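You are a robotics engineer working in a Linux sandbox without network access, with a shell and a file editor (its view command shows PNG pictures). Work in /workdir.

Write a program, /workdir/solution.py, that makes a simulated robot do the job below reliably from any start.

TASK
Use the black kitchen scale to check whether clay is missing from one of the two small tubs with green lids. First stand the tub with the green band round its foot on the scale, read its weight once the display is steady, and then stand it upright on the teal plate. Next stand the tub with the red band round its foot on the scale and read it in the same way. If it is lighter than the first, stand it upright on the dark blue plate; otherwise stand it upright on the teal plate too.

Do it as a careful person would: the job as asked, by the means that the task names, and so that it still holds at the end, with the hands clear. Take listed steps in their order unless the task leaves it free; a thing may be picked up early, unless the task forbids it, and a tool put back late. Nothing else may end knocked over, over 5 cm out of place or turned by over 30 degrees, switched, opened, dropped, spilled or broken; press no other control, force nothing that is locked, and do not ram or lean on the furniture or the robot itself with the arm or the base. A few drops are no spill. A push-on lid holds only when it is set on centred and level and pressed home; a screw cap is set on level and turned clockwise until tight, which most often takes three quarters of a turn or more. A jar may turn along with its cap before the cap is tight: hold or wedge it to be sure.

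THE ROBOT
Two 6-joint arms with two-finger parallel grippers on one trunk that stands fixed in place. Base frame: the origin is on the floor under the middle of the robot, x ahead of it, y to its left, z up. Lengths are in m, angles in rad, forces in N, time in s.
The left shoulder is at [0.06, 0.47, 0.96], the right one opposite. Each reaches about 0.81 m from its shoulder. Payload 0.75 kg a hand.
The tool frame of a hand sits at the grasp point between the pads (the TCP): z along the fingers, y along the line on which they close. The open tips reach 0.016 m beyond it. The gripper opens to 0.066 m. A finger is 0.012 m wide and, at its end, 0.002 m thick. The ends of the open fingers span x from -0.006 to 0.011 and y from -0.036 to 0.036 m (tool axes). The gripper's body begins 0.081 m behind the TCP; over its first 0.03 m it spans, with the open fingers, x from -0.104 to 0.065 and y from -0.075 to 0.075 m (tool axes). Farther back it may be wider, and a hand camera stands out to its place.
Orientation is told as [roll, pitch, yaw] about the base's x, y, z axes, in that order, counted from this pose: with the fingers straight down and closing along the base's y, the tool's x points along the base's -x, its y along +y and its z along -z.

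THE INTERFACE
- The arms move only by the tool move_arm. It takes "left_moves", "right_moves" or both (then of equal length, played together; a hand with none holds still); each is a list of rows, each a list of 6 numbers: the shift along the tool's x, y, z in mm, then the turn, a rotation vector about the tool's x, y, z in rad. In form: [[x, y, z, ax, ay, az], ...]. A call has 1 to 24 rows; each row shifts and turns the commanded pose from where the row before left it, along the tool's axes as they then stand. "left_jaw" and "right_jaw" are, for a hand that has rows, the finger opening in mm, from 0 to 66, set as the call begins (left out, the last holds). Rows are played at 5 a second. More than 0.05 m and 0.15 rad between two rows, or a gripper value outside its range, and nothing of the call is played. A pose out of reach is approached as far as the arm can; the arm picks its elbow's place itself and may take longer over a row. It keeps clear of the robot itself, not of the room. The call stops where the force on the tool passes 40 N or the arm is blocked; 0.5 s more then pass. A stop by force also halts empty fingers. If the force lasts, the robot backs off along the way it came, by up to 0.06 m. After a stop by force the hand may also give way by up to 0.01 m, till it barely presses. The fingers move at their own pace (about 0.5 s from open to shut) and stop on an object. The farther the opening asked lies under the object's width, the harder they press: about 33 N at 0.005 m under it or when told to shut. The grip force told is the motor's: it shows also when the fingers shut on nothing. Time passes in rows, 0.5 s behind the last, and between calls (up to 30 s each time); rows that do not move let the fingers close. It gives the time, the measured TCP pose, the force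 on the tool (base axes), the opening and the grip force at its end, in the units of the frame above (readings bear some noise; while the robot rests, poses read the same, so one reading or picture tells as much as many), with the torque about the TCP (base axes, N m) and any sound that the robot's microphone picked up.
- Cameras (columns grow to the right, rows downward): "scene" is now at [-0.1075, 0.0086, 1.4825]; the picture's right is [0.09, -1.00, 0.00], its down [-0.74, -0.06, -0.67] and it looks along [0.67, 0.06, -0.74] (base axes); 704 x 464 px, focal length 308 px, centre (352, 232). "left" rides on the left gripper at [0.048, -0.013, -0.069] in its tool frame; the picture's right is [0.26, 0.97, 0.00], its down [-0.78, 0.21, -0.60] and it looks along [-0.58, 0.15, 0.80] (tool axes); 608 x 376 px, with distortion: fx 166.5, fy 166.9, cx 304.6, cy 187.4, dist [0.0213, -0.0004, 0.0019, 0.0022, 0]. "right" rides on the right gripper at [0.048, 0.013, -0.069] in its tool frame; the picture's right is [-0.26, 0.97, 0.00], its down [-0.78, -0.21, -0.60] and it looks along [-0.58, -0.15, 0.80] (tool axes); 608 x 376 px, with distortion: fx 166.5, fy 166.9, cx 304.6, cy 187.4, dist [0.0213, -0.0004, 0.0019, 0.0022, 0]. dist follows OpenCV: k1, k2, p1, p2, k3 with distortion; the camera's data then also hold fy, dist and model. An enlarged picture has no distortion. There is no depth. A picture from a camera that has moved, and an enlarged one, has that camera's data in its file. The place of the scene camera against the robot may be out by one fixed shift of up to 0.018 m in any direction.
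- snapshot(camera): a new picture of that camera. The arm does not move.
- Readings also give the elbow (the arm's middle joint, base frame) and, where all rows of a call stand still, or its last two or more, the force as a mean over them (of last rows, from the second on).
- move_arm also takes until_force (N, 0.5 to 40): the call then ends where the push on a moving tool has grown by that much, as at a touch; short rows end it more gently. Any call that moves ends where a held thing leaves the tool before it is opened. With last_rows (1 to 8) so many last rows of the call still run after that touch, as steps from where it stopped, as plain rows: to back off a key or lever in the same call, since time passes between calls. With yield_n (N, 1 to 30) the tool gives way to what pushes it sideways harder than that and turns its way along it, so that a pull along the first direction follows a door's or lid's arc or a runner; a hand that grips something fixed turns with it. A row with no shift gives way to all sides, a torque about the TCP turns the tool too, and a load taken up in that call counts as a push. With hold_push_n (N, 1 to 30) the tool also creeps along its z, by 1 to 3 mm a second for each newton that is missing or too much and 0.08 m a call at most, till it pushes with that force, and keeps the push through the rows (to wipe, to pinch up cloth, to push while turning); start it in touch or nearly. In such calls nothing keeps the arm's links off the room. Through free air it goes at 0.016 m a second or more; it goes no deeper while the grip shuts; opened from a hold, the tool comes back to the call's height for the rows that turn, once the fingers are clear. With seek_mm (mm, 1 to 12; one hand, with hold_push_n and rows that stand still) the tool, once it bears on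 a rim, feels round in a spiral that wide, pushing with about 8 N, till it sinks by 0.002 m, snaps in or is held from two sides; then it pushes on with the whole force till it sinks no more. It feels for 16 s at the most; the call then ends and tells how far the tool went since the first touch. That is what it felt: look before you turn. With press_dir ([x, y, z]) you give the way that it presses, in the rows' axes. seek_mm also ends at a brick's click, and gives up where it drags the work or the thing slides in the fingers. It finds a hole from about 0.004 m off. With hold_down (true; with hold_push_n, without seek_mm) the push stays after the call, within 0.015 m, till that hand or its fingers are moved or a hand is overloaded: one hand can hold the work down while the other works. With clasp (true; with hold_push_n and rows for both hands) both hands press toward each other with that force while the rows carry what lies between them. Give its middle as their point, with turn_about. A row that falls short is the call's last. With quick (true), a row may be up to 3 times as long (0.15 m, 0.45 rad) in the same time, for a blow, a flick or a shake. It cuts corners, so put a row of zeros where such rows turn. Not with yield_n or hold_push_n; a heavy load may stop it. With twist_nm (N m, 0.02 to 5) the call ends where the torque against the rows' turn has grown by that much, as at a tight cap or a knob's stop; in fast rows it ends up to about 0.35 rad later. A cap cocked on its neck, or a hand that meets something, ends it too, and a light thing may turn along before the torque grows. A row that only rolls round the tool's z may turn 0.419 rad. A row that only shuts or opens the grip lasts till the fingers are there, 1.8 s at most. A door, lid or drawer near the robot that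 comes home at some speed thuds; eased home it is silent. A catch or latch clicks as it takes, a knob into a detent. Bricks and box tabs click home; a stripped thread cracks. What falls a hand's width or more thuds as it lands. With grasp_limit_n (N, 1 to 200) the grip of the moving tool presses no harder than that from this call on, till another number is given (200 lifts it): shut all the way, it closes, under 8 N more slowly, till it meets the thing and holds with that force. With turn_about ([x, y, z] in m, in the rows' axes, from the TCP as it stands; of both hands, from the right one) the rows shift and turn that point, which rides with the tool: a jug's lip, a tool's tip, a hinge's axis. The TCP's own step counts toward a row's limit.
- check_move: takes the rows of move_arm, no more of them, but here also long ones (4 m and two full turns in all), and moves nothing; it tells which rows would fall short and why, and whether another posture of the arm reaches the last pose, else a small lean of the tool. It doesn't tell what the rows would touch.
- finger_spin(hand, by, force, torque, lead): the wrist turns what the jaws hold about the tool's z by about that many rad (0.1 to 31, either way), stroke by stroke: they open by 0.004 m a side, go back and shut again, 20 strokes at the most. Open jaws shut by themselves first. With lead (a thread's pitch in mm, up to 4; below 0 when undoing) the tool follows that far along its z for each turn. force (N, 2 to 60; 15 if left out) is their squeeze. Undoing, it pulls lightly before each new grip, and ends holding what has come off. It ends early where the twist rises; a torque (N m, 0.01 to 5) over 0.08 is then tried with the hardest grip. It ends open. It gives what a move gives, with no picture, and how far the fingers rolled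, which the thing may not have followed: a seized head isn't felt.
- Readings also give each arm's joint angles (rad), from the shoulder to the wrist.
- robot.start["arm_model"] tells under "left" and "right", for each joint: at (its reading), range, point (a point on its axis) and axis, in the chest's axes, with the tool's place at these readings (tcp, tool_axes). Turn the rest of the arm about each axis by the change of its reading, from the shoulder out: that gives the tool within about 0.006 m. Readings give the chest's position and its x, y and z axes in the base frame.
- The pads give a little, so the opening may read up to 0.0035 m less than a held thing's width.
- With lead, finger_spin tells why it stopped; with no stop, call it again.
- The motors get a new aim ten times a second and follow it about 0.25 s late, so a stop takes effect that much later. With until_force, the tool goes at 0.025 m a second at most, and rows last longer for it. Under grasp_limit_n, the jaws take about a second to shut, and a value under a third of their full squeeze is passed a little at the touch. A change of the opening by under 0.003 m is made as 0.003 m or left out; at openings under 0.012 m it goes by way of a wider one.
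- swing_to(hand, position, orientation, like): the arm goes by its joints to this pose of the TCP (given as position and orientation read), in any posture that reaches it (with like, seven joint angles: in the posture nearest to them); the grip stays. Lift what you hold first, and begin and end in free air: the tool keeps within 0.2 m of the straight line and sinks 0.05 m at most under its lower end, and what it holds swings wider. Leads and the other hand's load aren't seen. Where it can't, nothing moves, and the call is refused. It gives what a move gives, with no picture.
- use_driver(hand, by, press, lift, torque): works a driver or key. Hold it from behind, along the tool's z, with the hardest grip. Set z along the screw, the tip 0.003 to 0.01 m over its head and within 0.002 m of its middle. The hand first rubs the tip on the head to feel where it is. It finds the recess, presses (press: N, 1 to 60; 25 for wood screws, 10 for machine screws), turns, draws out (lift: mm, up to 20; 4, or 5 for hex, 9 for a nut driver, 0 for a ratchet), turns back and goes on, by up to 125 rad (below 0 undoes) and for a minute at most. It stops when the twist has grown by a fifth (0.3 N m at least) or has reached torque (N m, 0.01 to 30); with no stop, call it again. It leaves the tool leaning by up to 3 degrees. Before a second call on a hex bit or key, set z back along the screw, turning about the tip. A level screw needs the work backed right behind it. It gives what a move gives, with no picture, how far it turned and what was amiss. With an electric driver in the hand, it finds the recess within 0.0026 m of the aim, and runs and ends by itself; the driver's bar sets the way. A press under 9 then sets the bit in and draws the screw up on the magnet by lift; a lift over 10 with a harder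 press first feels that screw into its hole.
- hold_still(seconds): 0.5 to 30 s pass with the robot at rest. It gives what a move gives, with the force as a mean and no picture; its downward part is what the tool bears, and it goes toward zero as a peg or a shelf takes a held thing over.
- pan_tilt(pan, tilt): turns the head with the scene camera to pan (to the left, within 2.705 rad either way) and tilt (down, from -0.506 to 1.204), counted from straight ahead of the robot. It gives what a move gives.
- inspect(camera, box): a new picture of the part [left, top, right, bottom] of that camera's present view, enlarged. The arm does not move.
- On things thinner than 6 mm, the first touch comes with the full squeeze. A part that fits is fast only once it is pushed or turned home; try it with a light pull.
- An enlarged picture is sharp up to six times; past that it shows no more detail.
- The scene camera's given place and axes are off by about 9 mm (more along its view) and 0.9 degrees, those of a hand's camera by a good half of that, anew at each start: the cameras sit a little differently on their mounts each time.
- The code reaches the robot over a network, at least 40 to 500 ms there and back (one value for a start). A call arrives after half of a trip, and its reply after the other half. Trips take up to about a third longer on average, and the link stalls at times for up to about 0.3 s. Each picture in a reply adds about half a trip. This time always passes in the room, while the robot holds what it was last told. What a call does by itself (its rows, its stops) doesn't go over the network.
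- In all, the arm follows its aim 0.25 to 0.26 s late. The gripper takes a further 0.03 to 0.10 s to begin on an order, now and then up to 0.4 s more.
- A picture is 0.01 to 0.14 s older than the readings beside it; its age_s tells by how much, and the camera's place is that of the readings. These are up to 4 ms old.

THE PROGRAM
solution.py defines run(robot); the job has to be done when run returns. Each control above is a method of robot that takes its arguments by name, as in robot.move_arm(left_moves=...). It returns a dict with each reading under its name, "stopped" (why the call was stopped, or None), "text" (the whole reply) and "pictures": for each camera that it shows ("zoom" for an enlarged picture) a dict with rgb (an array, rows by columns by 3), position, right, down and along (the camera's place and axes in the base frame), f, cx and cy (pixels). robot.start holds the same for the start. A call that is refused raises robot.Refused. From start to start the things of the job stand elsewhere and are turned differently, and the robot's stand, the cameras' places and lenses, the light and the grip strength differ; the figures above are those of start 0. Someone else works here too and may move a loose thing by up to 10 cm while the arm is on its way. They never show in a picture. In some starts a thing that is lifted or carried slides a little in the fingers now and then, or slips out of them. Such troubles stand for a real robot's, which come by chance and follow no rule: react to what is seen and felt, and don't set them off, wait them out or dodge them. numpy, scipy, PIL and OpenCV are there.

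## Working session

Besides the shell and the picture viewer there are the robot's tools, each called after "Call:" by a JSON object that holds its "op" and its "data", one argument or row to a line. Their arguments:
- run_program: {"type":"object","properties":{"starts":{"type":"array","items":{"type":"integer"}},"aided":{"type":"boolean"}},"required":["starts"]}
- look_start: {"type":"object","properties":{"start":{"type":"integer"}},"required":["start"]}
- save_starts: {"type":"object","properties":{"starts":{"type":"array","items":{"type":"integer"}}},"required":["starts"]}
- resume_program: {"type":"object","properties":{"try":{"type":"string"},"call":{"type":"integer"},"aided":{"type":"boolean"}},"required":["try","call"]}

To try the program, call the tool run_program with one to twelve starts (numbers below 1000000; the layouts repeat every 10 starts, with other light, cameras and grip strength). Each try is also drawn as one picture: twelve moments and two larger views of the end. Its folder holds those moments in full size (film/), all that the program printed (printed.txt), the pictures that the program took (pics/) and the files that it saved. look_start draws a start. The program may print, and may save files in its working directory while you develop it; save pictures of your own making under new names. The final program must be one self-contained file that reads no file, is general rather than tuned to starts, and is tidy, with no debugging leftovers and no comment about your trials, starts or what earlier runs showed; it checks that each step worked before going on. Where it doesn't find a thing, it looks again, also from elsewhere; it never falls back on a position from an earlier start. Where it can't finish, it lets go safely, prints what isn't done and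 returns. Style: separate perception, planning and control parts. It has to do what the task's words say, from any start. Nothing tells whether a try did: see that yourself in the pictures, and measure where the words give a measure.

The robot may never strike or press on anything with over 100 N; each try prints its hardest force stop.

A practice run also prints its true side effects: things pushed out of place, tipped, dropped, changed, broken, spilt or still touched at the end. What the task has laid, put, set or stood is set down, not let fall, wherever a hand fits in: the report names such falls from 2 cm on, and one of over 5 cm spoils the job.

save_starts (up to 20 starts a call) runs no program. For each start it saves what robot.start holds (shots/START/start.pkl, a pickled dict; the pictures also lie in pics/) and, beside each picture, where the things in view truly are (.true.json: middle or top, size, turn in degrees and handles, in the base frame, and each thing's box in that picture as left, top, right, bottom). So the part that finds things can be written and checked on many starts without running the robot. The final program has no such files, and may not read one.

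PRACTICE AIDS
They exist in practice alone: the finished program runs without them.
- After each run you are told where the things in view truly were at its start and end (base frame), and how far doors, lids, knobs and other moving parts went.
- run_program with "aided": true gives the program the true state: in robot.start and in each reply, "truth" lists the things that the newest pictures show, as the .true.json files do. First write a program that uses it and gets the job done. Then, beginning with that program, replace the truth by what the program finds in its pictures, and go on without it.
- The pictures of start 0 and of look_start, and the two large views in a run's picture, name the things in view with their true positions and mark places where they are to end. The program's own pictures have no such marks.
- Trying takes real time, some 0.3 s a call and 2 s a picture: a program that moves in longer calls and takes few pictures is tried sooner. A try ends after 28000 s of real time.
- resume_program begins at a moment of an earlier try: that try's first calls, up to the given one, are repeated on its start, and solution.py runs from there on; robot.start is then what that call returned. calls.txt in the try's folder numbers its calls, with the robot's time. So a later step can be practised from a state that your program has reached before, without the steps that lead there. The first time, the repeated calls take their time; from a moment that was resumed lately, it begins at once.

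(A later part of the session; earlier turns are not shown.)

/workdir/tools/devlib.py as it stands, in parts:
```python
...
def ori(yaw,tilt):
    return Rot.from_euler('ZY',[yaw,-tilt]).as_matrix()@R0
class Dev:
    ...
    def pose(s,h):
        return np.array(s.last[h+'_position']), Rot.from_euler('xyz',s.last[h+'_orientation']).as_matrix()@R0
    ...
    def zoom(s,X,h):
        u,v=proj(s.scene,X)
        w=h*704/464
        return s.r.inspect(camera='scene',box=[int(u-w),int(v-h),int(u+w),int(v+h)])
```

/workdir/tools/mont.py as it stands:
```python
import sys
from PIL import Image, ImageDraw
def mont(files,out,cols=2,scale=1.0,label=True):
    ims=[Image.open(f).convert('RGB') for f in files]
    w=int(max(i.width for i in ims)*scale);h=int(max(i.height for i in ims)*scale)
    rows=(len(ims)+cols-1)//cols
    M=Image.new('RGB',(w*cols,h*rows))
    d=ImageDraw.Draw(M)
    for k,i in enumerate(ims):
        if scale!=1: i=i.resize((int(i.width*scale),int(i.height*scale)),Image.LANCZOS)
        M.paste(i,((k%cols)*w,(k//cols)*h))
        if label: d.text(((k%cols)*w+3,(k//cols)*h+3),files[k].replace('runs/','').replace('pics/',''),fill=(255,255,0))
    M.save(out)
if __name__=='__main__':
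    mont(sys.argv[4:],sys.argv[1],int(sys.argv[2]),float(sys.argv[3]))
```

Call:
{"op": "run_program", "data": {
  "starts": [0],
  "aided": true
}}

```text
start 0: the program ran to its end; ended at 63 s after 59 calls; force stops 0; side effects: none; picture: runs/003_start0/film.png
truly, at the start (base frame, m): modelling clay tub middle [0.38, 0.19, 0.929], turned 90.0 degrees; kitchen scale pan top [0.43, 0.012, 0.918], turned 180.0 degrees; side plate middle [0.375, 0.369, 0.911], turned -5.0 degrees; modelling clay tub middle [0.38, -0.12, 0.929], turned 90.0 degrees; side plate middle [0.43, -0.25, 0.911], turned 90.0 degrees; lid middle [0.38, 0.19, 0.956], turned 90.0 degrees; lid middle [0.38, -0.12, 0.956], turned 90.0 degrees; kitchen scale tare button middle [0.375, 0.116, 0.919], slid to -0.0 (shut 0.0, open 0.002); kitchen scale middle [0.43, 0.03, 0.909], turned 180.0 degrees; rice cooker heat dial middle [0.583, 0.11, 0.952], turned to 210.0 degrees (shut 210.0, open 0.0); rice cooker lid middle [0.713, 0.11, 1.115], turned -90.0 degrees; slow cooker heat dial middle [0.583, -0.32, 0.952], turned to 210.0 degrees (shut 210.0, open 0.0); rice cooker middle [0.713, 0.11, 0.995], turned -90.0 degrees; side plate middle [0.435, -0.45, 0.911], turned 90.0 degrees
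truly, at the end (base frame, m): modelling clay tub middle [0.38, 0.19, 0.929], turned 90.0 degrees; kitchen scale pan top [0.43, 0.012, 0.918], turned 180.0 degrees; side plate middle [0.375, 0.369, 0.911], turned -5.0 degrees; modelling clay tub middle [0.38, -0.12, 0.929], turned 90.0 degrees; side plate middle [0.43, -0.25, 0.911], turned 90.0 degrees; lid middle [0.38, 0.19, 0.956], turned 90.0 degrees; kitchen scale tare button middle [0.375, 0.116, 0.919], slid to -0.0 (shut 0.0, open 0.002); kitchen scale middle [0.43, 0.03, 0.909], turned 180.0 degrees; side plate middle [0.435, -0.45, 0.911], turned 90.0 degrees; rice cooker heat dial middle [0.583, 0.11, 0.952], turned to 210.0 degrees (shut 210.0, open 0.0); crust crumb middle [0.395, -0.58, 0.903], turned 165.0 degrees; crust crumb middle [0.44, -0.6, 0.903], turned 100.0 degrees; lid middle [0.38, -0.12, 0.956], turned 90.0 degrees; slow cooker heat dial middle [0.583, -0.32, 0.952], turned to 210.0 degrees (shut 210.0, open 0.0); mixer bowl middle [0.6, 0.502, 1.016], turned -90.0 degrees; stirring stick middle [0.366, -0.75, 0.904], turned 90.0 degrees
truly, parts that move: kitchen scale tare button slides from 0 (shut) to 2 (open) mm: -0 at the start, -0 to -0 on the way, -0 at the end; rice cooker heat dial turns from 210 (shut) to 0 (open) degrees: 210 at the start, 210 to 210 on the way, 210 at the end; slow cooker heat dial turns from 210 (shut) to 0 (open) degrees: 210 at the start, 210 to 210 on the way, 210 at the end; stand mixer beater turns from 0 (shut) to 180 (open) degrees: 0 at the start, 0 to 0 on the way, 0 at the end
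[-3.1, 3.6, -2.8] [0.693, -0.379, 0.0, 2.293, 0.007, 0.428, -0.005]
1 -1 [-1.0391  3.7844  0.9264] [-1.2, 2.0, -1.3] [0.7, -0.379, 0.0, 2.293, -0.003, 0.428, 0.009]
1 -1 [-1.2303  2.9269  0.8362] [-0.3, 3.3, -1.5] [0.703, -0.379, 0.0, 2.293, -0.01, 0.428, 0.019]
1 -1 [-1.3217  2.4277  0.7868] [-1.1, 1.6, -2.4] [0.705, -0.379, 0.0, 2.293, -0.014, 0.428, 0.023]
1 -1 [-1.3627  1.0831  0.6855] [-0.6, 1.5, 0.3] [0.71, -0.379, 0.0, 2.293, -0.026, 0.428, 0.037]
1 -1 [-1.3752  0.0082  0.8418] [-1.2, 2.7, -0.6] [0.716, -0.379, 0.0, 2.292, -0.033, 0.428, 0.049]
1 -1 [-1.5115 -0.5675  0.8386] [1.0, 0.9, 0.2] [0.719, -0.379, 0.0, 2.292, -0.038, 0.428, 0.054]
1 -1 [-1.6847 -1.272   0.5864] [1.5, 1.5, -0.1] [0.721, -0.379, 0.0, 2.292, -0.044, 0.428, 0.061]
2 1 [-1.8013 -1.3485  0.5629] [-1.1, 3.3, -1.4] [0.723, -0.379, 0.0, 2.292, -0.044, 0.428, 0.061]
2 1 [-1.7857 -2.0651  0.6904] [-2.7, 3.8, 1.7] [0.724, -0.379, 0.0, 2.292, -0.049, 0.428, 0.068]
2 1 [-2.0798 -2.1898  1.2803] [-3.7, 4.1, 2.7] [0.724, -0.375, 0.0, 2.292, -0.049, 0.424, 0.068]
2 1 [-2.4612 -2.2984  2.6777] [-3.1, 4.4, 3.0] [0.724, -0.372, 0.0, 2.292, -0.051, 0.419, 0.068]
2 1 [-1.9301 -2.1172  3.7097] [-3.0, 4.6, 3.0] [0.726, -0.367, 0.0, 2.292, -0.051, 0.415, 0.07]
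2 1 [-1.8207 -2.1654  4.6018] [-3.8, 5.6, 1.3] [0.726, -0.365, 0.0, 2.292, -0.051, 0.414, 0.07]
2 1 [-1.9981 -2.2137  5.2151] [-4.0, 4.2, 2.7] [0.726, -0.361, 0.0, 2.292, -0.052, 0.412, 0.07]
2 1 [-1.5304 -2.1734  6.1688] [-3.7, 5.0, 2.2] [0.726, -0.36, 0.0, 2.292, -0.052, 0.41, 0.072]
2 -1 [-1.6554 -2.1089  6.154 ] [-0.9, 2.1, 2.4] [0.726, -0.36, 0.0, 2.292, -0.052, 0.41, 0.072]
2 -1 [-1.7003 -2.1854  6.2002] [-1.1, 2.8, 1.8] [0.726, -0.36, 0.0, 2.292, -0.052, 0.41, 0.072]
2 -1 [-1.5753 -2.2499  6.215 ] [1.8, -0.4, -1.4] [0.726, -0.36, 0.0, 2.292, -0.052, 0.408, 0.072]
2 -1 [-1.2804 -2.3022  6.1984] [1.1, 0.1, -3.4] [0.726, -0.36, 0.0, 2.292, -0.052, 0.41, 0.072]
2 -1 [-0.727  -2.6243  6.2028] [2.1, -3.8, -3.3] [0.726, -0.36, 0.0, 2.292, -0.051, 0.414, 0.072]
2 -1 [-0.3154 -2.6002  6.2096] [2.9, -3.0, -3.8] [0.726, -0.36, 0.0, 2.292, -0.051, 0.417, 0.072]
2 -1 [-0.3339 -2.6646  6.0851] [7.7, -4.3, -1.2] [0.726, -0.36, 0.0, 2.292, -0.052, 0.417, 0.073]
2 -1 [ 0.3189 -2.5399  5.8436] [7.3, -3.6, -4.1] [0.728, -0.36, 0.0, 2.292, -0.054, 0.421, 0.073]
2 -1 [ 0.2811 -2.4916  5.0212] [7.9, -4.3, -3.5] [0.728, -0.363, 0.0, 2.292, -0.054, 0.424, 0.073]
2 -1 [-0.0569 -3.3412  3.5033] [7.4, -6.1, -2.0] [0.73, -0.368, 0.0, 2.292, -0.058, 0.428, 0.079]
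```

```bash
cd /workdir; grep -v "^right_\|chest\|head pan\|joints allow" runs/003_start0/printed.txt | head -70; python3 tools/mont.py /tmp/a.png 2 1 runs/003_start0/pics/*_zoom.png
```

```text
right t 3.0 at [ 0.3024 -0.4508  1.1434] err mm [ 2.4 -0.8 -6.6] deg [ 0.86  1.15 -0.01] F [5.4, 1.3, -2.7] gap 0.066 0.2
z [-0.024  -0.9997  0.    ]
left t 6.9 at [0.3    0.1532 1.2015] err mm [0.  3.2 1.5] deg [-0.4  -0.52  0.86] F [-13.5, 18.3, -22.2] gap 0.066 0.0
left t 10.7 at [ 0.2483 -0.0003  1.1538] err mm [-1.7 -0.3  3.8] deg [ 0.42 -0.64 -0.46] F [1.2, -2.9, 6.7] gap 0.066 0.0
left t 13.2 at [ 0.2478 -0.0009  1.1497] err mm [-2.2 -0.9 -0.3] deg [-0.24  0.69 -0.47] F [-1.9, 0.0, 4.7] gap 0.066 0.1
left t 14.0 at [ 0.2489 -0.0003  1.1493] err mm [-1.1 -0.3 -0.7] deg [-0.31 -0.11 -0.27] F [-1.3, 1.2, 2.7] gap 0.066 0.0
left t 14.8 at [0.2509 0.0003 1.1466] err mm [ 0.9  0.3 -3.4] deg [ 0.45  0.05 -0.05] F [-1.6, 1.0, 0.0] gap 0.066 0.1
t: 14.8
left_position: [0.2509, 0.0003, 1.1466]
left_orientation: [1.56, -0.75, 3.124]
left_ft_force: [-1.6, 1.0, 0.0]
left_wrist_torque: [-0.26, 0.01, -0.27]
left_finger_gap: 0.066
left_grasp_force: 0.1
left_joint angles: [0.944, -0.014, 0.0, 1.969, 2.018, 0.737, -2.974]
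left_elbow: [0.0929, 0.4249, 1.2611]
left t 16.7 at [ 0.2519 -0.0004  1.1468] err mm [ 1.9 -0.4 -3.2] deg [0.46 0.28 0.35] F [-0.6, 1.6, -2.4] gap 0.0 25.7
left t 20.7 at [ 0.2506 -0.001   1.1483] err mm [ 0.6 -1.  -1.7] deg [ 0.14 -0.3   0.33] F [1.9, -0.6, -1.3] gap 0.0 25.8
left t 21.6 at [ 0.2494 -0.001   1.1483] err mm [-0.6 -1.  -1.7] deg [0.08 0.27 0.19] F [-1.3, -2.9, -0.8] gap 0.0 25.5
t: 21.6
left_position: [0.2494, -0.001, 1.1483]
left_orientation: [-1.569, -0.817, -0.022]
left_ft_force: [-1.3, -2.9, -0.8]
left_wrist_torque: [0.19, 0.02, 0.41]
left_finger_gap: 0.0
left_grasp_force: 25.5
left_joint angles: [0.949, -0.014, 0.0, 1.969, 2.032, 0.735, -1.407]
left_elbow: [0.092, 0.425, 1.2608]
left t 25.1 at [0.3009 0.2489 1.1468] err mm [ 0.9 -1.1 -3.2] deg [-0.35  0.89 -0.75] F [1.3, -2.3, -7.8] gap 0.066 0.0
left t 26.8 at [0.3406 0.2327 1.0342] err mm [ 0.6  2.7 14.2] deg [-0.74 -0.88  0.23] F [1.3, -0.5, 8.6] gap 0.066 0.1
left t 27.6 at [0.3412 0.2308 1.0198] err mm [ 1.2  0.8 -0.2] deg [-0.18 -0.22  0.29] F [1.3, 0.1, 7.8] gap 0.066 0.1
left t 28.5 at [0.3399 0.23   1.0168] err mm [-0.1  0.  -3.2] deg [ 0.1  -0.01 -0.15] F [-3.1, 2.1, -0.3] gap 0.066 0.1
left t 29.4 at [0.3386 0.2306 1.0154] err mm [-1.4  0.6 -4.6] deg [ 0.54  0.52 -0.2 ] F [-6.8, 7.3, -6.9] gap 0.066 0.2
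left t 30.2 at [0.339  0.2308 1.0161] err mm [-1.   0.8 -3.9] deg [0.38 0.65 0.39] F [-4.7, 4.0, -6.3] gap 0.066 0.1
zero [0.3392 0.2306 1.0166]
zero [0.3395 0.2306 1.0167]
zero [0.3396 0.2304 1.0171]
1 1 [ 1.9264 -0.1168  1.4613] [-4.9, 1.8, -4.1] [0.714, -0.379, 0.0, 2.299, -0.026, 0.431, 0.04]
1 1 [1.5513 0.0765 1.4169] [-3.4, 1.3, -1.6] [0.714, -0.379, 0.0, 2.299, -0.024, 0.431, 0.038]
1 1 [1.0201 1.7674 1.1027] [-3.3, 0.4, -0.9] [0.707, -0.379, 0.0, 2.297, -0.012, 0.428, 0.023]
1 1 [0.8614 2.3954 1.1225] [-2.6, 0.8, -0.7] [0.703, -0.379, 0.0, 2.297, -0.007, 0.428, 0.014]
1 1 [0.7128 3.2288 1.2755] [-3.6, 0.2, -1.4] [0.7, -0.379, 0.0, 2.297, 0.0, 0.428, 0.005]
1 1 [0.4853 4.6378 1.2227] [-5.5, 1.9, -3.5] [0.695, -0.379, 0.0, 2.297, 0.01, 0.428, -0.009]
1 1 [0.255  5.2659 1.1728] [-4.6, 2.1, -3.9] [0.691, -0.379, 0.0, 2.295, 0.016, 0.428, -0.016]
1 1 [0.0611 6.1113 1.0854] [-3.8, 2.3, -3.5] [0.688, -0.379, 0.0, 2.295, 0.023, 0.428, -0.023]
1 -1 [-0.1609  6.5985  1.0269] [-2.4, 3.1, -4.5] [0.686, -0.379, 0.0, 2.295, 0.021, 0.428, -0.023]
1 -1 [-0.4138  5.9463  1.0002] [-3.1, 3.4, -1.6] [0.689, -0.379, 0.0, 2.293, 0.012, 0.428, -0.012]
1 -1 [-0.8383  4.9358  0.8631] [-3.1, 3.6, -2.8] [0.693, -0.379, 0.0, 2.293, 0.007, 0.428, -0.005]
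1 -1 [-1.0391  3.7844  0.9264] [-1.2, 2.0, -1.3] [0.7, -0.379, 0.0, 2.293, -0.003, 0.428, 0.009]
1 -1 [-1.2303  2.9269  0.8362] [-0.3, 3.3, -1.5] [0.703, -0.379, 0.0, 2.293, -0.01, 0.428, 0.019]
1 -1 [-1.3217  2.4277  0.7868] [-1.1, 1.6, -2.4] [0.705, -0.379, 0.0, 2.293, -0.014, 0.428, 0.023]
1 -1 [-1.3627  1.0831  0.6855] [-0.6, 1.5, 0.3] [0.71, -0.379, 0.0, 2.293, -0.026, 0.428, 0.037]
1 -1 [-1.3752  0.0082  0.8418] [-1.2, 2.7, -0.6] [0.716, -0.379, 0.0, 2.292, -0.033, 0.428, 0.049]
1 -1 [-1.5115 -0.5675  0.8386] [1.0, 0.9, 0.2] [0.719, -0.379, 0.0, 2.292, -0.038, 0.428, 0.054]
1 -1 [-1.6847 -1.272   0.5864] [1.5, 1.5, -0.1] [0.721, -0.379, 0.0, 2.292, -0.044, 0.428, 0.061]
2 1 [-1.8013 -1.3485  0.5629] [-1.1, 3.3, -1.4] [0.723, -0.379, 0.0, 2.292, -0.044, 0.428, 0.061]
2 1 [-1.7857 -2.0651  0.6904] [-2.7, 3.8, 1.7] [0.724, -0.379, 0.0, 2.292, -0.049, 0.428, 0.068]
2 1 [-2.0798 -2.1898  1.2803] [-3.7, 4.1, 2.7] [0.724, -0.375, 0.0, 2.292, -0.049, 0.424, 0.068]
2 1 [-2.4612 -2.2984  2.6777] [-3.1, 4.4, 3.0] [0.724, -0.372, 0.0, 2.292, -0.051, 0.419, 0.068]
2 1 [-1.9301 -2.1172  3.7097] [-3.0, 4.6, 3.0] [0.726, -0.367, 0.0, 2.292, -0.051, 0.415, 0.07]
2 1 [-1.8207 -2.1654  4.6018] [-3.8, 5.6, 1.3] [0.726, -0.365, 0.0, 2.292, -0.051, 0.414, 0.07]
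2 1 [-1.9981 -2.2137  5.2151] [-4.0, 4.2, 2.7] [0.726, -0.361, 0.0, 2.292, -0.052, 0.412, 0.07]
2 1 [-1.5304 -2.1734  6.1688] [-3.7, 5.0, 2.2] [0.726, -0.36, 0.0, 2.292, -0.052, 0.41, 0.072]
2 -1 [-1.6554 -2.1089  6.154 ] [-0.9, 2.1, 2.4] [0.726, -0.36, 0.0, 2.292, -0.052, 0.41, 0.072]
2 -1 [-1.7003 -2.1854  6.2002] [-1.1, 2.8, 1.8] [0.726, -0.36, 0.0, 2.292, -0.052, 0.41, 0.072]
2 -1 [-1.5753 -2.2499  6.215 ] [1.8, -0.4, -1.4] [0.726, -0.36, 0.0, 2.292, -0.052, 0.408, 0.072]
2 -1 [-1.2804 -2.3022  6.1984] [1.1, 0.1, -3.4] [0.726, -0.36, 0.0, 2.292, -0.052, 0.41, 0.072]
2 -1 [-0.727  -2.6243  6.2028] [2.1, -3.8, -3.3] [0.726, -0.36, 0.0, 2.292, -0.051, 0.414, 0.072]
2 -1 [-0.3154 -2.6002  6.2096] [2.9, -3.0, -3.8] [0.726, -0.36, 0.0, 2.292, -0.051, 0.417, 0.072]
2 -1 [-0.3339 -2.6646  6.0851] [7.7, -4.3, -1.2] [0.726, -0.36, 0.0, 2.292, -0.052, 0.417, 0.073]
```

View /tmp/a.png

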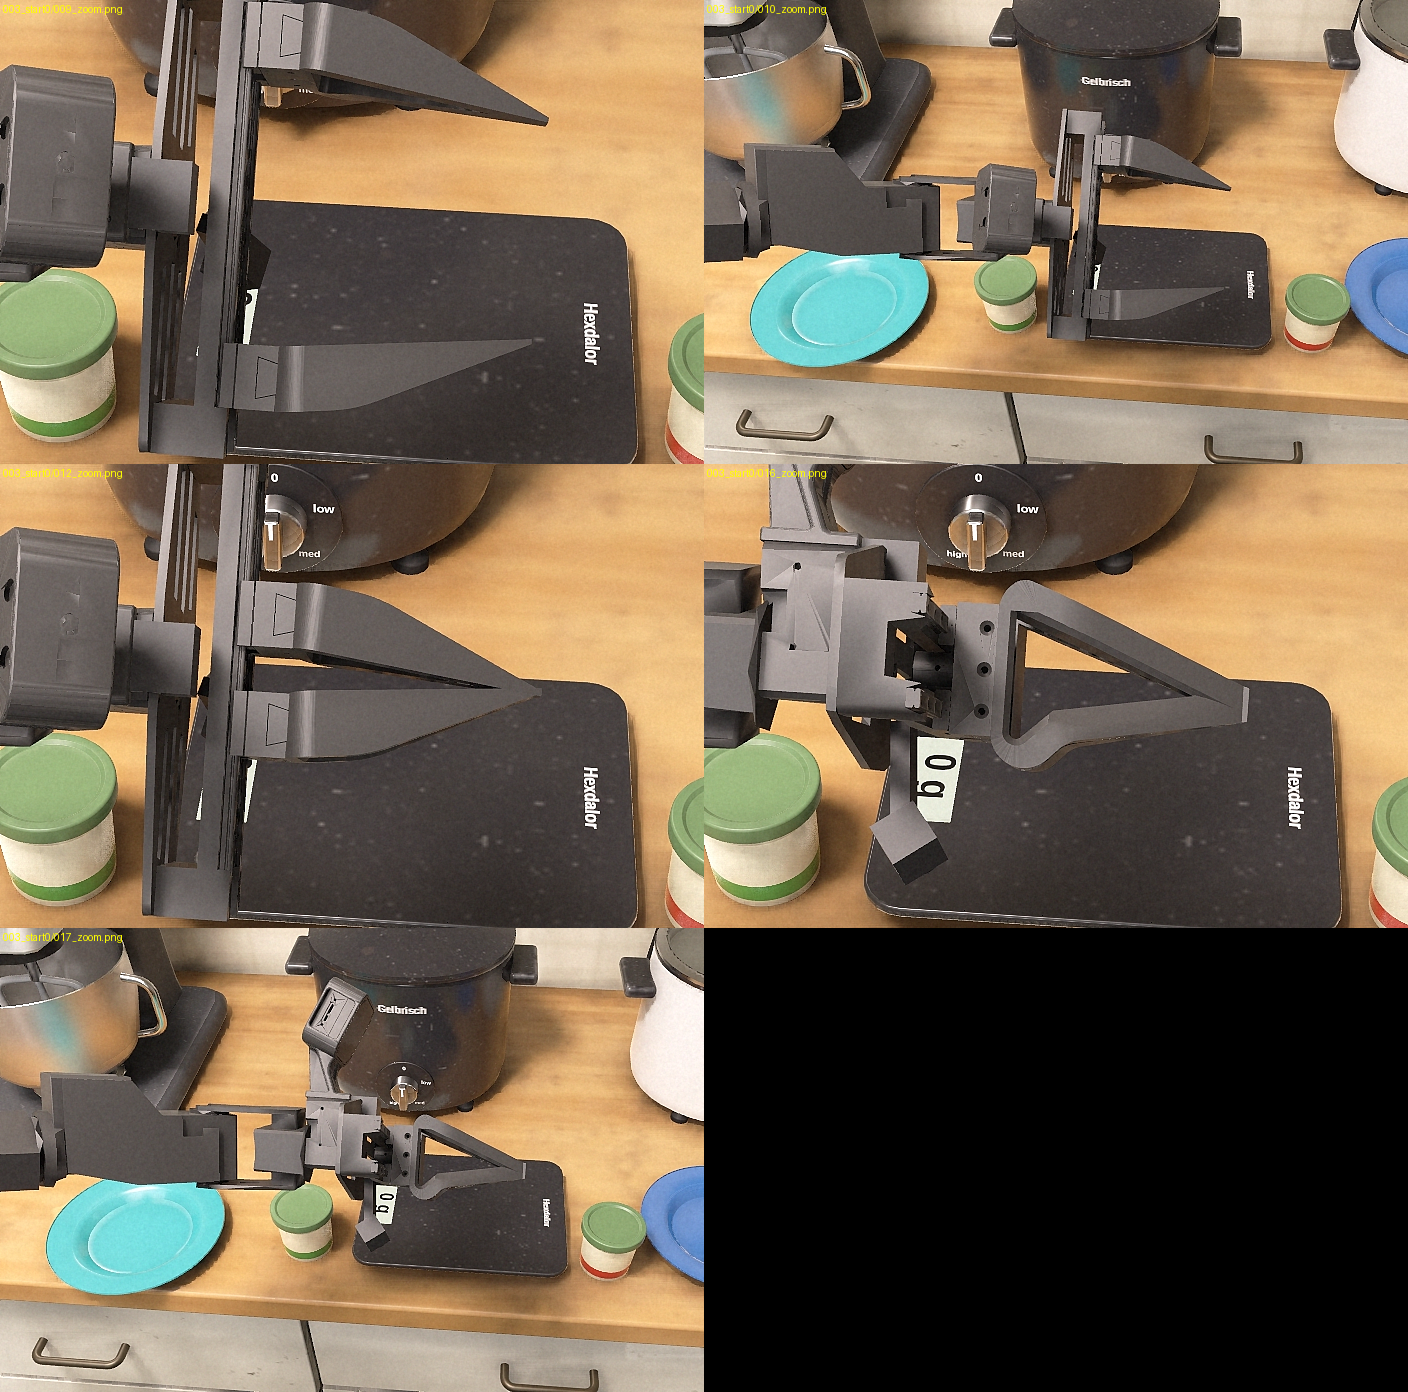

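```bash
cd /workdir; cat >> tools/devlib.py <<'E'
SH={'left':np.array([0.06,0.47]),'right':np.array([0.06,-0.47])}
def radial(h,p): 
    d=np.array(p[:2])-SH[h]; return np.arctan2(d[1],d[0])
class Dev2(Dev):
    def __init__(s,robot):
        Dev.__init__(s,robot); s.cmd={h:s.pose(h) for h in SH}
    def rep(s,h,tag=''):
        q,B=s.pose(h);p,R=s.cmd[h]
        print(tag,h,'t',s.last['t'],'at',q,'err',((q-p)*1000).round(1),'deg',np.degrees(Rot.from_matrix(B@R.T).as_rotvec()).round(2),'F',s.last[h+'_ft_force'],'gap',s.last[h+'_finger_gap'],s.last[h+'_grasp_force'],s.last[h+'_joint angles'] if tag=='J' else '')
    def mv(s,h,p,R=None,jaw=None,step=0.03,ang=0.1,tag='',**kw):
        p0,A=s.cmd[h]; p=np.array(p,float)
        if R is None:R=A
        rows=s.rows(p0,A,p,R,step,ang)
        for i in range(0,len(rows),24):
            a={h+'_moves':rows[i:i+24]}
            if jaw is not None:a[h+'_jaw']=jaw
            s.last=s.r.move_arm(**a,**kw)
            if s.last['stopped']: print('STOP',s.last['stopped']);break
        s.cmd[h]=(p,R); s.rep(h,tag)
    def rel(s,h,d,**kw): s.mv(h,s.cmd[h][0]+np.array(d),**kw)
    def hold(s,h,t=0.5,n=1):
        for i in range(n):
            s.last=s.r.hold_still(seconds=t); s.rep(h,'  hold')
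    def snap(s,c):
        r=s.r.snapshot(camera=c); return r
E
cat tools/devlib.py - > solution.py <<'E'
def run(robot):
    d=Dev2(robot)
    for h,T in (('left',(0.38,0.19)),('right',(0.38,-0.12))):
        a=radial(h,T); u=np.array([np.cos(a),np.sin(a),0]); R=ori(a,np.radians(40))
        P=np.array([*T,0.94])-0.07*u
        d.mv(h,P+[0,0,0.15],R,tag='J'); d.hold(h,0.5,3)
        d.mv(h,P+[0,0,0.05],R,tag='J'); d.hold(h,0.5,3); d.hold(h,3,2)
        d.snap(h)
        d.rel(h,[0,0,0.05]); d.hold(h,0.5,3)
        d.rel(h,[0,0,-0.05],step=0.01); d.hold(h,0.5,3)
        for i in range(6): d.rel(h,[0,0,-0.005])
        d.snap(h)
        for i in range(6): d.rel(h,[0,0,0.003])
        for i in range(6): d.rel(h,u*0.004)
        for i in range(6): d.rel(h,-u*0.004)
        d.snap(h)
        d.zoom(P,60)
        d.rel(h,[0,0,0.15])
        S=(0.48,0.062 if h=='right' else 0.012)
        a=radial(h,S); R=ori(a,np.radians(40))
        d.mv(h,[*S,1.05],R,tag='J'); d.hold(h,0.5,2)
        d.mv(h,[*S,0.98],R,tag='J'); d.hold(h,0.5,2)
        d.snap(h)
        for i in range(6): d.rel(h,[0,0,0.004])
        for i in range(8): d.rel(h,[0,0,-0.004])
        d.rel(h,[0,0,0.12])
        S=(0.35,0.45 if h=='left' else -0.45)
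        a=radial(h,S); R=ori(a,np.radians(35))
        d.mv(h,[*S,1.08],R,tag='J'); d.hold(h,0.5,2)
        d.mv(h,[*S,0.98],R,tag='J'); d.hold(h,0.5,2)
        d.snap(h); d.snap('scene')
E
```

```text
(no output)
```

Call:
{"op": "run_program", "data": {
  "starts": [0],
  "aided": true
}}

```text
start 0: the program ran to its end; ended at 168 s after 154 calls; force stops 0; side effects: none; picture: runs/004_start0/film.png
truly, at the start (base frame, m): modelling clay tub middle [0.38, 0.19, 0.929], turned 90.0 degrees; kitchen scale pan top [0.43, 0.012, 0.918], turned 180.0 degrees; side plate middle [0.375, 0.369, 0.911], turned -5.0 degrees; modelling clay tub middle [0.38, -0.12, 0.929], turned 90.0 degrees; side plate middle [0.43, -0.25, 0.911], turned 90.0 degrees; lid middle [0.38, 0.19, 0.956], turned 90.0 degrees; lid middle [0.38, -0.12, 0.956], turned 90.0 degrees; kitchen scale tare button middle [0.375, 0.116, 0.919], slid to -0.0 (shut 0.0, open 0.002); kitchen scale middle [0.43, 0.03, 0.909], turned 180.0 degrees; rice cooker heat dial middle [0.583, 0.11, 0.952], turned to 210.0 degrees (shut 210.0, open 0.0); rice cooker lid middle [0.713, 0.11, 1.115], turned -90.0 degrees; slow cooker heat dial middle [0.583, -0.32, 0.952], turned to 210.0 degrees (shut 210.0, open 0.0); rice cooker middle [0.713, 0.11, 0.995], turned -90.0 degrees; side plate middle [0.435, -0.45, 0.911], turned 90.0 degrees
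truly, at the end (base frame, m): modelling clay tub middle [0.38, 0.19, 0.929], turned 90.0 degrees; kitchen scale pan top [0.43, 0.012, 0.918], turned 180.0 degrees; side plate middle [0.375, 0.369, 0.911], turned -5.0 degrees; modelling clay tub middle [0.38, -0.12, 0.929], turned 90.0 degrees; side plate middle [0.43, -0.25, 0.911], turned 90.0 degrees; side plate middle [0.435, -0.45, 0.911], turned 90.0 degrees; crust crumb middle [0.395, -0.58, 0.903], turned 165.0 degrees; crust crumb middle [0.41, -0.625, 0.903], turned 50.0 degrees; sponge middle [0.41, 0.67, 0.916]; mixer bowl middle [0.6, 0.502, 1.016], turned -90.0 degrees; lid middle [0.38, 0.19, 0.956], turned 90.0 degrees; stand mixer beater middle [0.6, 0.52, 1.031], turned to 0.0 degrees (shut 0.0, open 180.0); slow cooker heat dial middle [0.583, -0.32, 0.952], turned to 210.0 degrees (shut 210.0, open 0.0); stirring stick middle [0.366, -0.75, 0.904], turned 90.0 degrees; left top counter drawer middle [0.529, 0.467, 0.728], slid to 0.0 (shut 0.0, open 0.39); gadget drawer middle [0.531, -0.623, 0.745], slid to 0.0 (shut 0.0, open 0.39)
truly, parts that move: kitchen scale tare button slides from 0 (shut) to 2 (open) mm: -0 at the start, -0 to -0 on the way, -0 at the end; rice cooker heat dial turns from 210 (shut) to 0 (open) degrees: 210 at the start, 210 to 210 on the way, 210 at the end; slow cooker heat dial turns from 210 (shut) to 0 (open) degrees: 210 at the start, 210 to 210 on the way, 210 at the end; left top counter drawer slides from 0 (shut) to 390 (open) mm: 0 at the start, 0 to 0 on the way, 0 at the end; utensil drawer slides from 0 (shut) to 390 (open) mm: 0 at the start, 0 to 0 on the way, 0 at the end; stand mixer head turns from 0 (shut) to 50 (open) degrees: -0 at the start, -0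 to -0 on the way, -0 at the end; stand mixer beater turns from 0 (shut) to 180 (open) degrees: 0 at the start, 0 to 0 on the way, 0 at the end; gadget drawer slides from 0 (shut) to 390 (open) mm: 0 at the start, 0 to 0 on the way, 0 at the end
ap 0.066 0.1 
 right t 145.8 at [0.4797 0.0622 0.9706] err [ -0.3   0.2 -21.4] deg [-1.52  1.32 -0.36] F [-3.9, -3.9, -7.0] gap 0.066 0.1 
 right t 146.6 at [0.48   0.0624 0.9761] err [  0.    0.4 -19.9] deg [-1.43  1.25 -0.24] F [-4.7, -5.1, -7.1] gap 0.066 0.3 
 right t 147.5 at [0.4801 0.0626 0.9809] err [  0.1   0.6 -19.1] deg [-1.34  1.18 -0.24] F [-4.8, -4.7, -6.9] gap 0.066 0.1 
 right t 148.3 at [0.4798 0.0621 0.9836] err [ -0.2   0.1 -20.4] deg [-1.43  1.25 -0.24] F [-4.7, -4.2, -6.9] gap 0.066 0.1 
 right t 149.2 at [0.48   0.062  0.9841] err [  0.    0.  -15.9] deg [-1.34  1.18 -0.24] F [6.7, 10.4, 0.8] gap 0.066 0.1 
 right t 150.0 at [0.4806 0.0631 0.9831] err [  0.6   1.1 -12.9] deg [-1.07  0.96 -0.24] F [14.1, 18.5, 4.0] gap 0.066 0.1 
 right t 150.9 at [0.4803 0.0625 0.9775] err [  0.3   0.5 -14.5] deg [-1.21  1.07 -0.24] F [14.8, 19.8, 3.7] gap 0.066 0.1 
 right t 151.7 at [0.4805 0.0626 0.9742] err [  0.5   0.6 -13.8] deg [-1.12  1.   -0.24] F [14.6, 19.3, 3.5] gap 0.066 0.0 
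 right t 152.6 at [0.4808 0.0624 0.9711] err [  0.8   0.4 -12.9] deg [-1.12  1.   -0.24] F [14.3, 18.2, 3.7] gap 0.066 0.0 
 right t 153.4 at [0.481  0.0629 0.9688] err [  1.    0.9 -11.2] deg [-0.98  0.89 -0.24] F [13.2, 15.8, 4.3] gap 0.066 0.0 
 right t 154.3 at [0.4805 0.0618 0.9618] err [  0.5  -0.2 -14.2] deg [-1.12  1.   -0.24] F [14.4, 18.5, 3.5] gap 0.066 0.1 
 right t 155.1 at [0.4805 0.0621 0.9593] err [  0.5   0.1 -12.7] deg [-1.03  0.93 -0.24] F [12.1, 18.0, 3.3] gap 0.066 0.0 
 right t 156.6 at [0.4797 0.0619 1.0644] err [ -0.3  -0.1 -27.6] deg [ 0.27 -0.1  -0.24] F [-6.1, -8.8, -1.4] gap 0.066 0.0 
J right t 161.1 at [ 0.3508 -0.4504  1.0459] err [  0.8  -0.4 -34.1] deg [0.77 0.56 0.22] F [10.7, 1.8, 2.6] gap 0.066 0.1 [0.052, -0.599, 0.0, 2.272, 0.03, 0.867, -0.03]
  hold right t 162.2 at [ 0.3505 -0.4516  1.0455] err [  0.5  -1.6 -34.5] deg [0.9  0.68 0.03] F [9.9, 3.1, 2.4] gap 0.066 0.0 
  hold right t 163.3 at [ 0.3503 -0.4516  1.0453] err [  0.3  -1.6 -34.7] deg [0.9  0.68 0.03] F [10.3, 3.1, 2.7] gap 0.066 0.1 
J right t 164.8 at [ 0.3499 -0.4507  0.9532] err [ -0.1  -0.7 -26.8] deg [ 0.92 -0.47 -0.22] F [-0.7, -0.4, 7.7] gap 0.066 0.0 [0.052, -0.506, 0.0, 2.545, 0.042, 0.483, -0.04]
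  hold right t 165.9 at [ 0.3499 -0.4504  0.9521] err [ -0.1  -0.4 -27.9] deg [ 0.92 -0.47 -0.22] F [-0.7, -0.2, 7.0] gap 0.066 0.0 
  hold right t 167.1 at [ 0.3497 -0.4504  0.9518] err [ -0.3  -0.4 -28.2] deg [ 0.92 -0.47 -0.22] F [-1.5, -1.2, 7.2] gap 0.066 0.1
```

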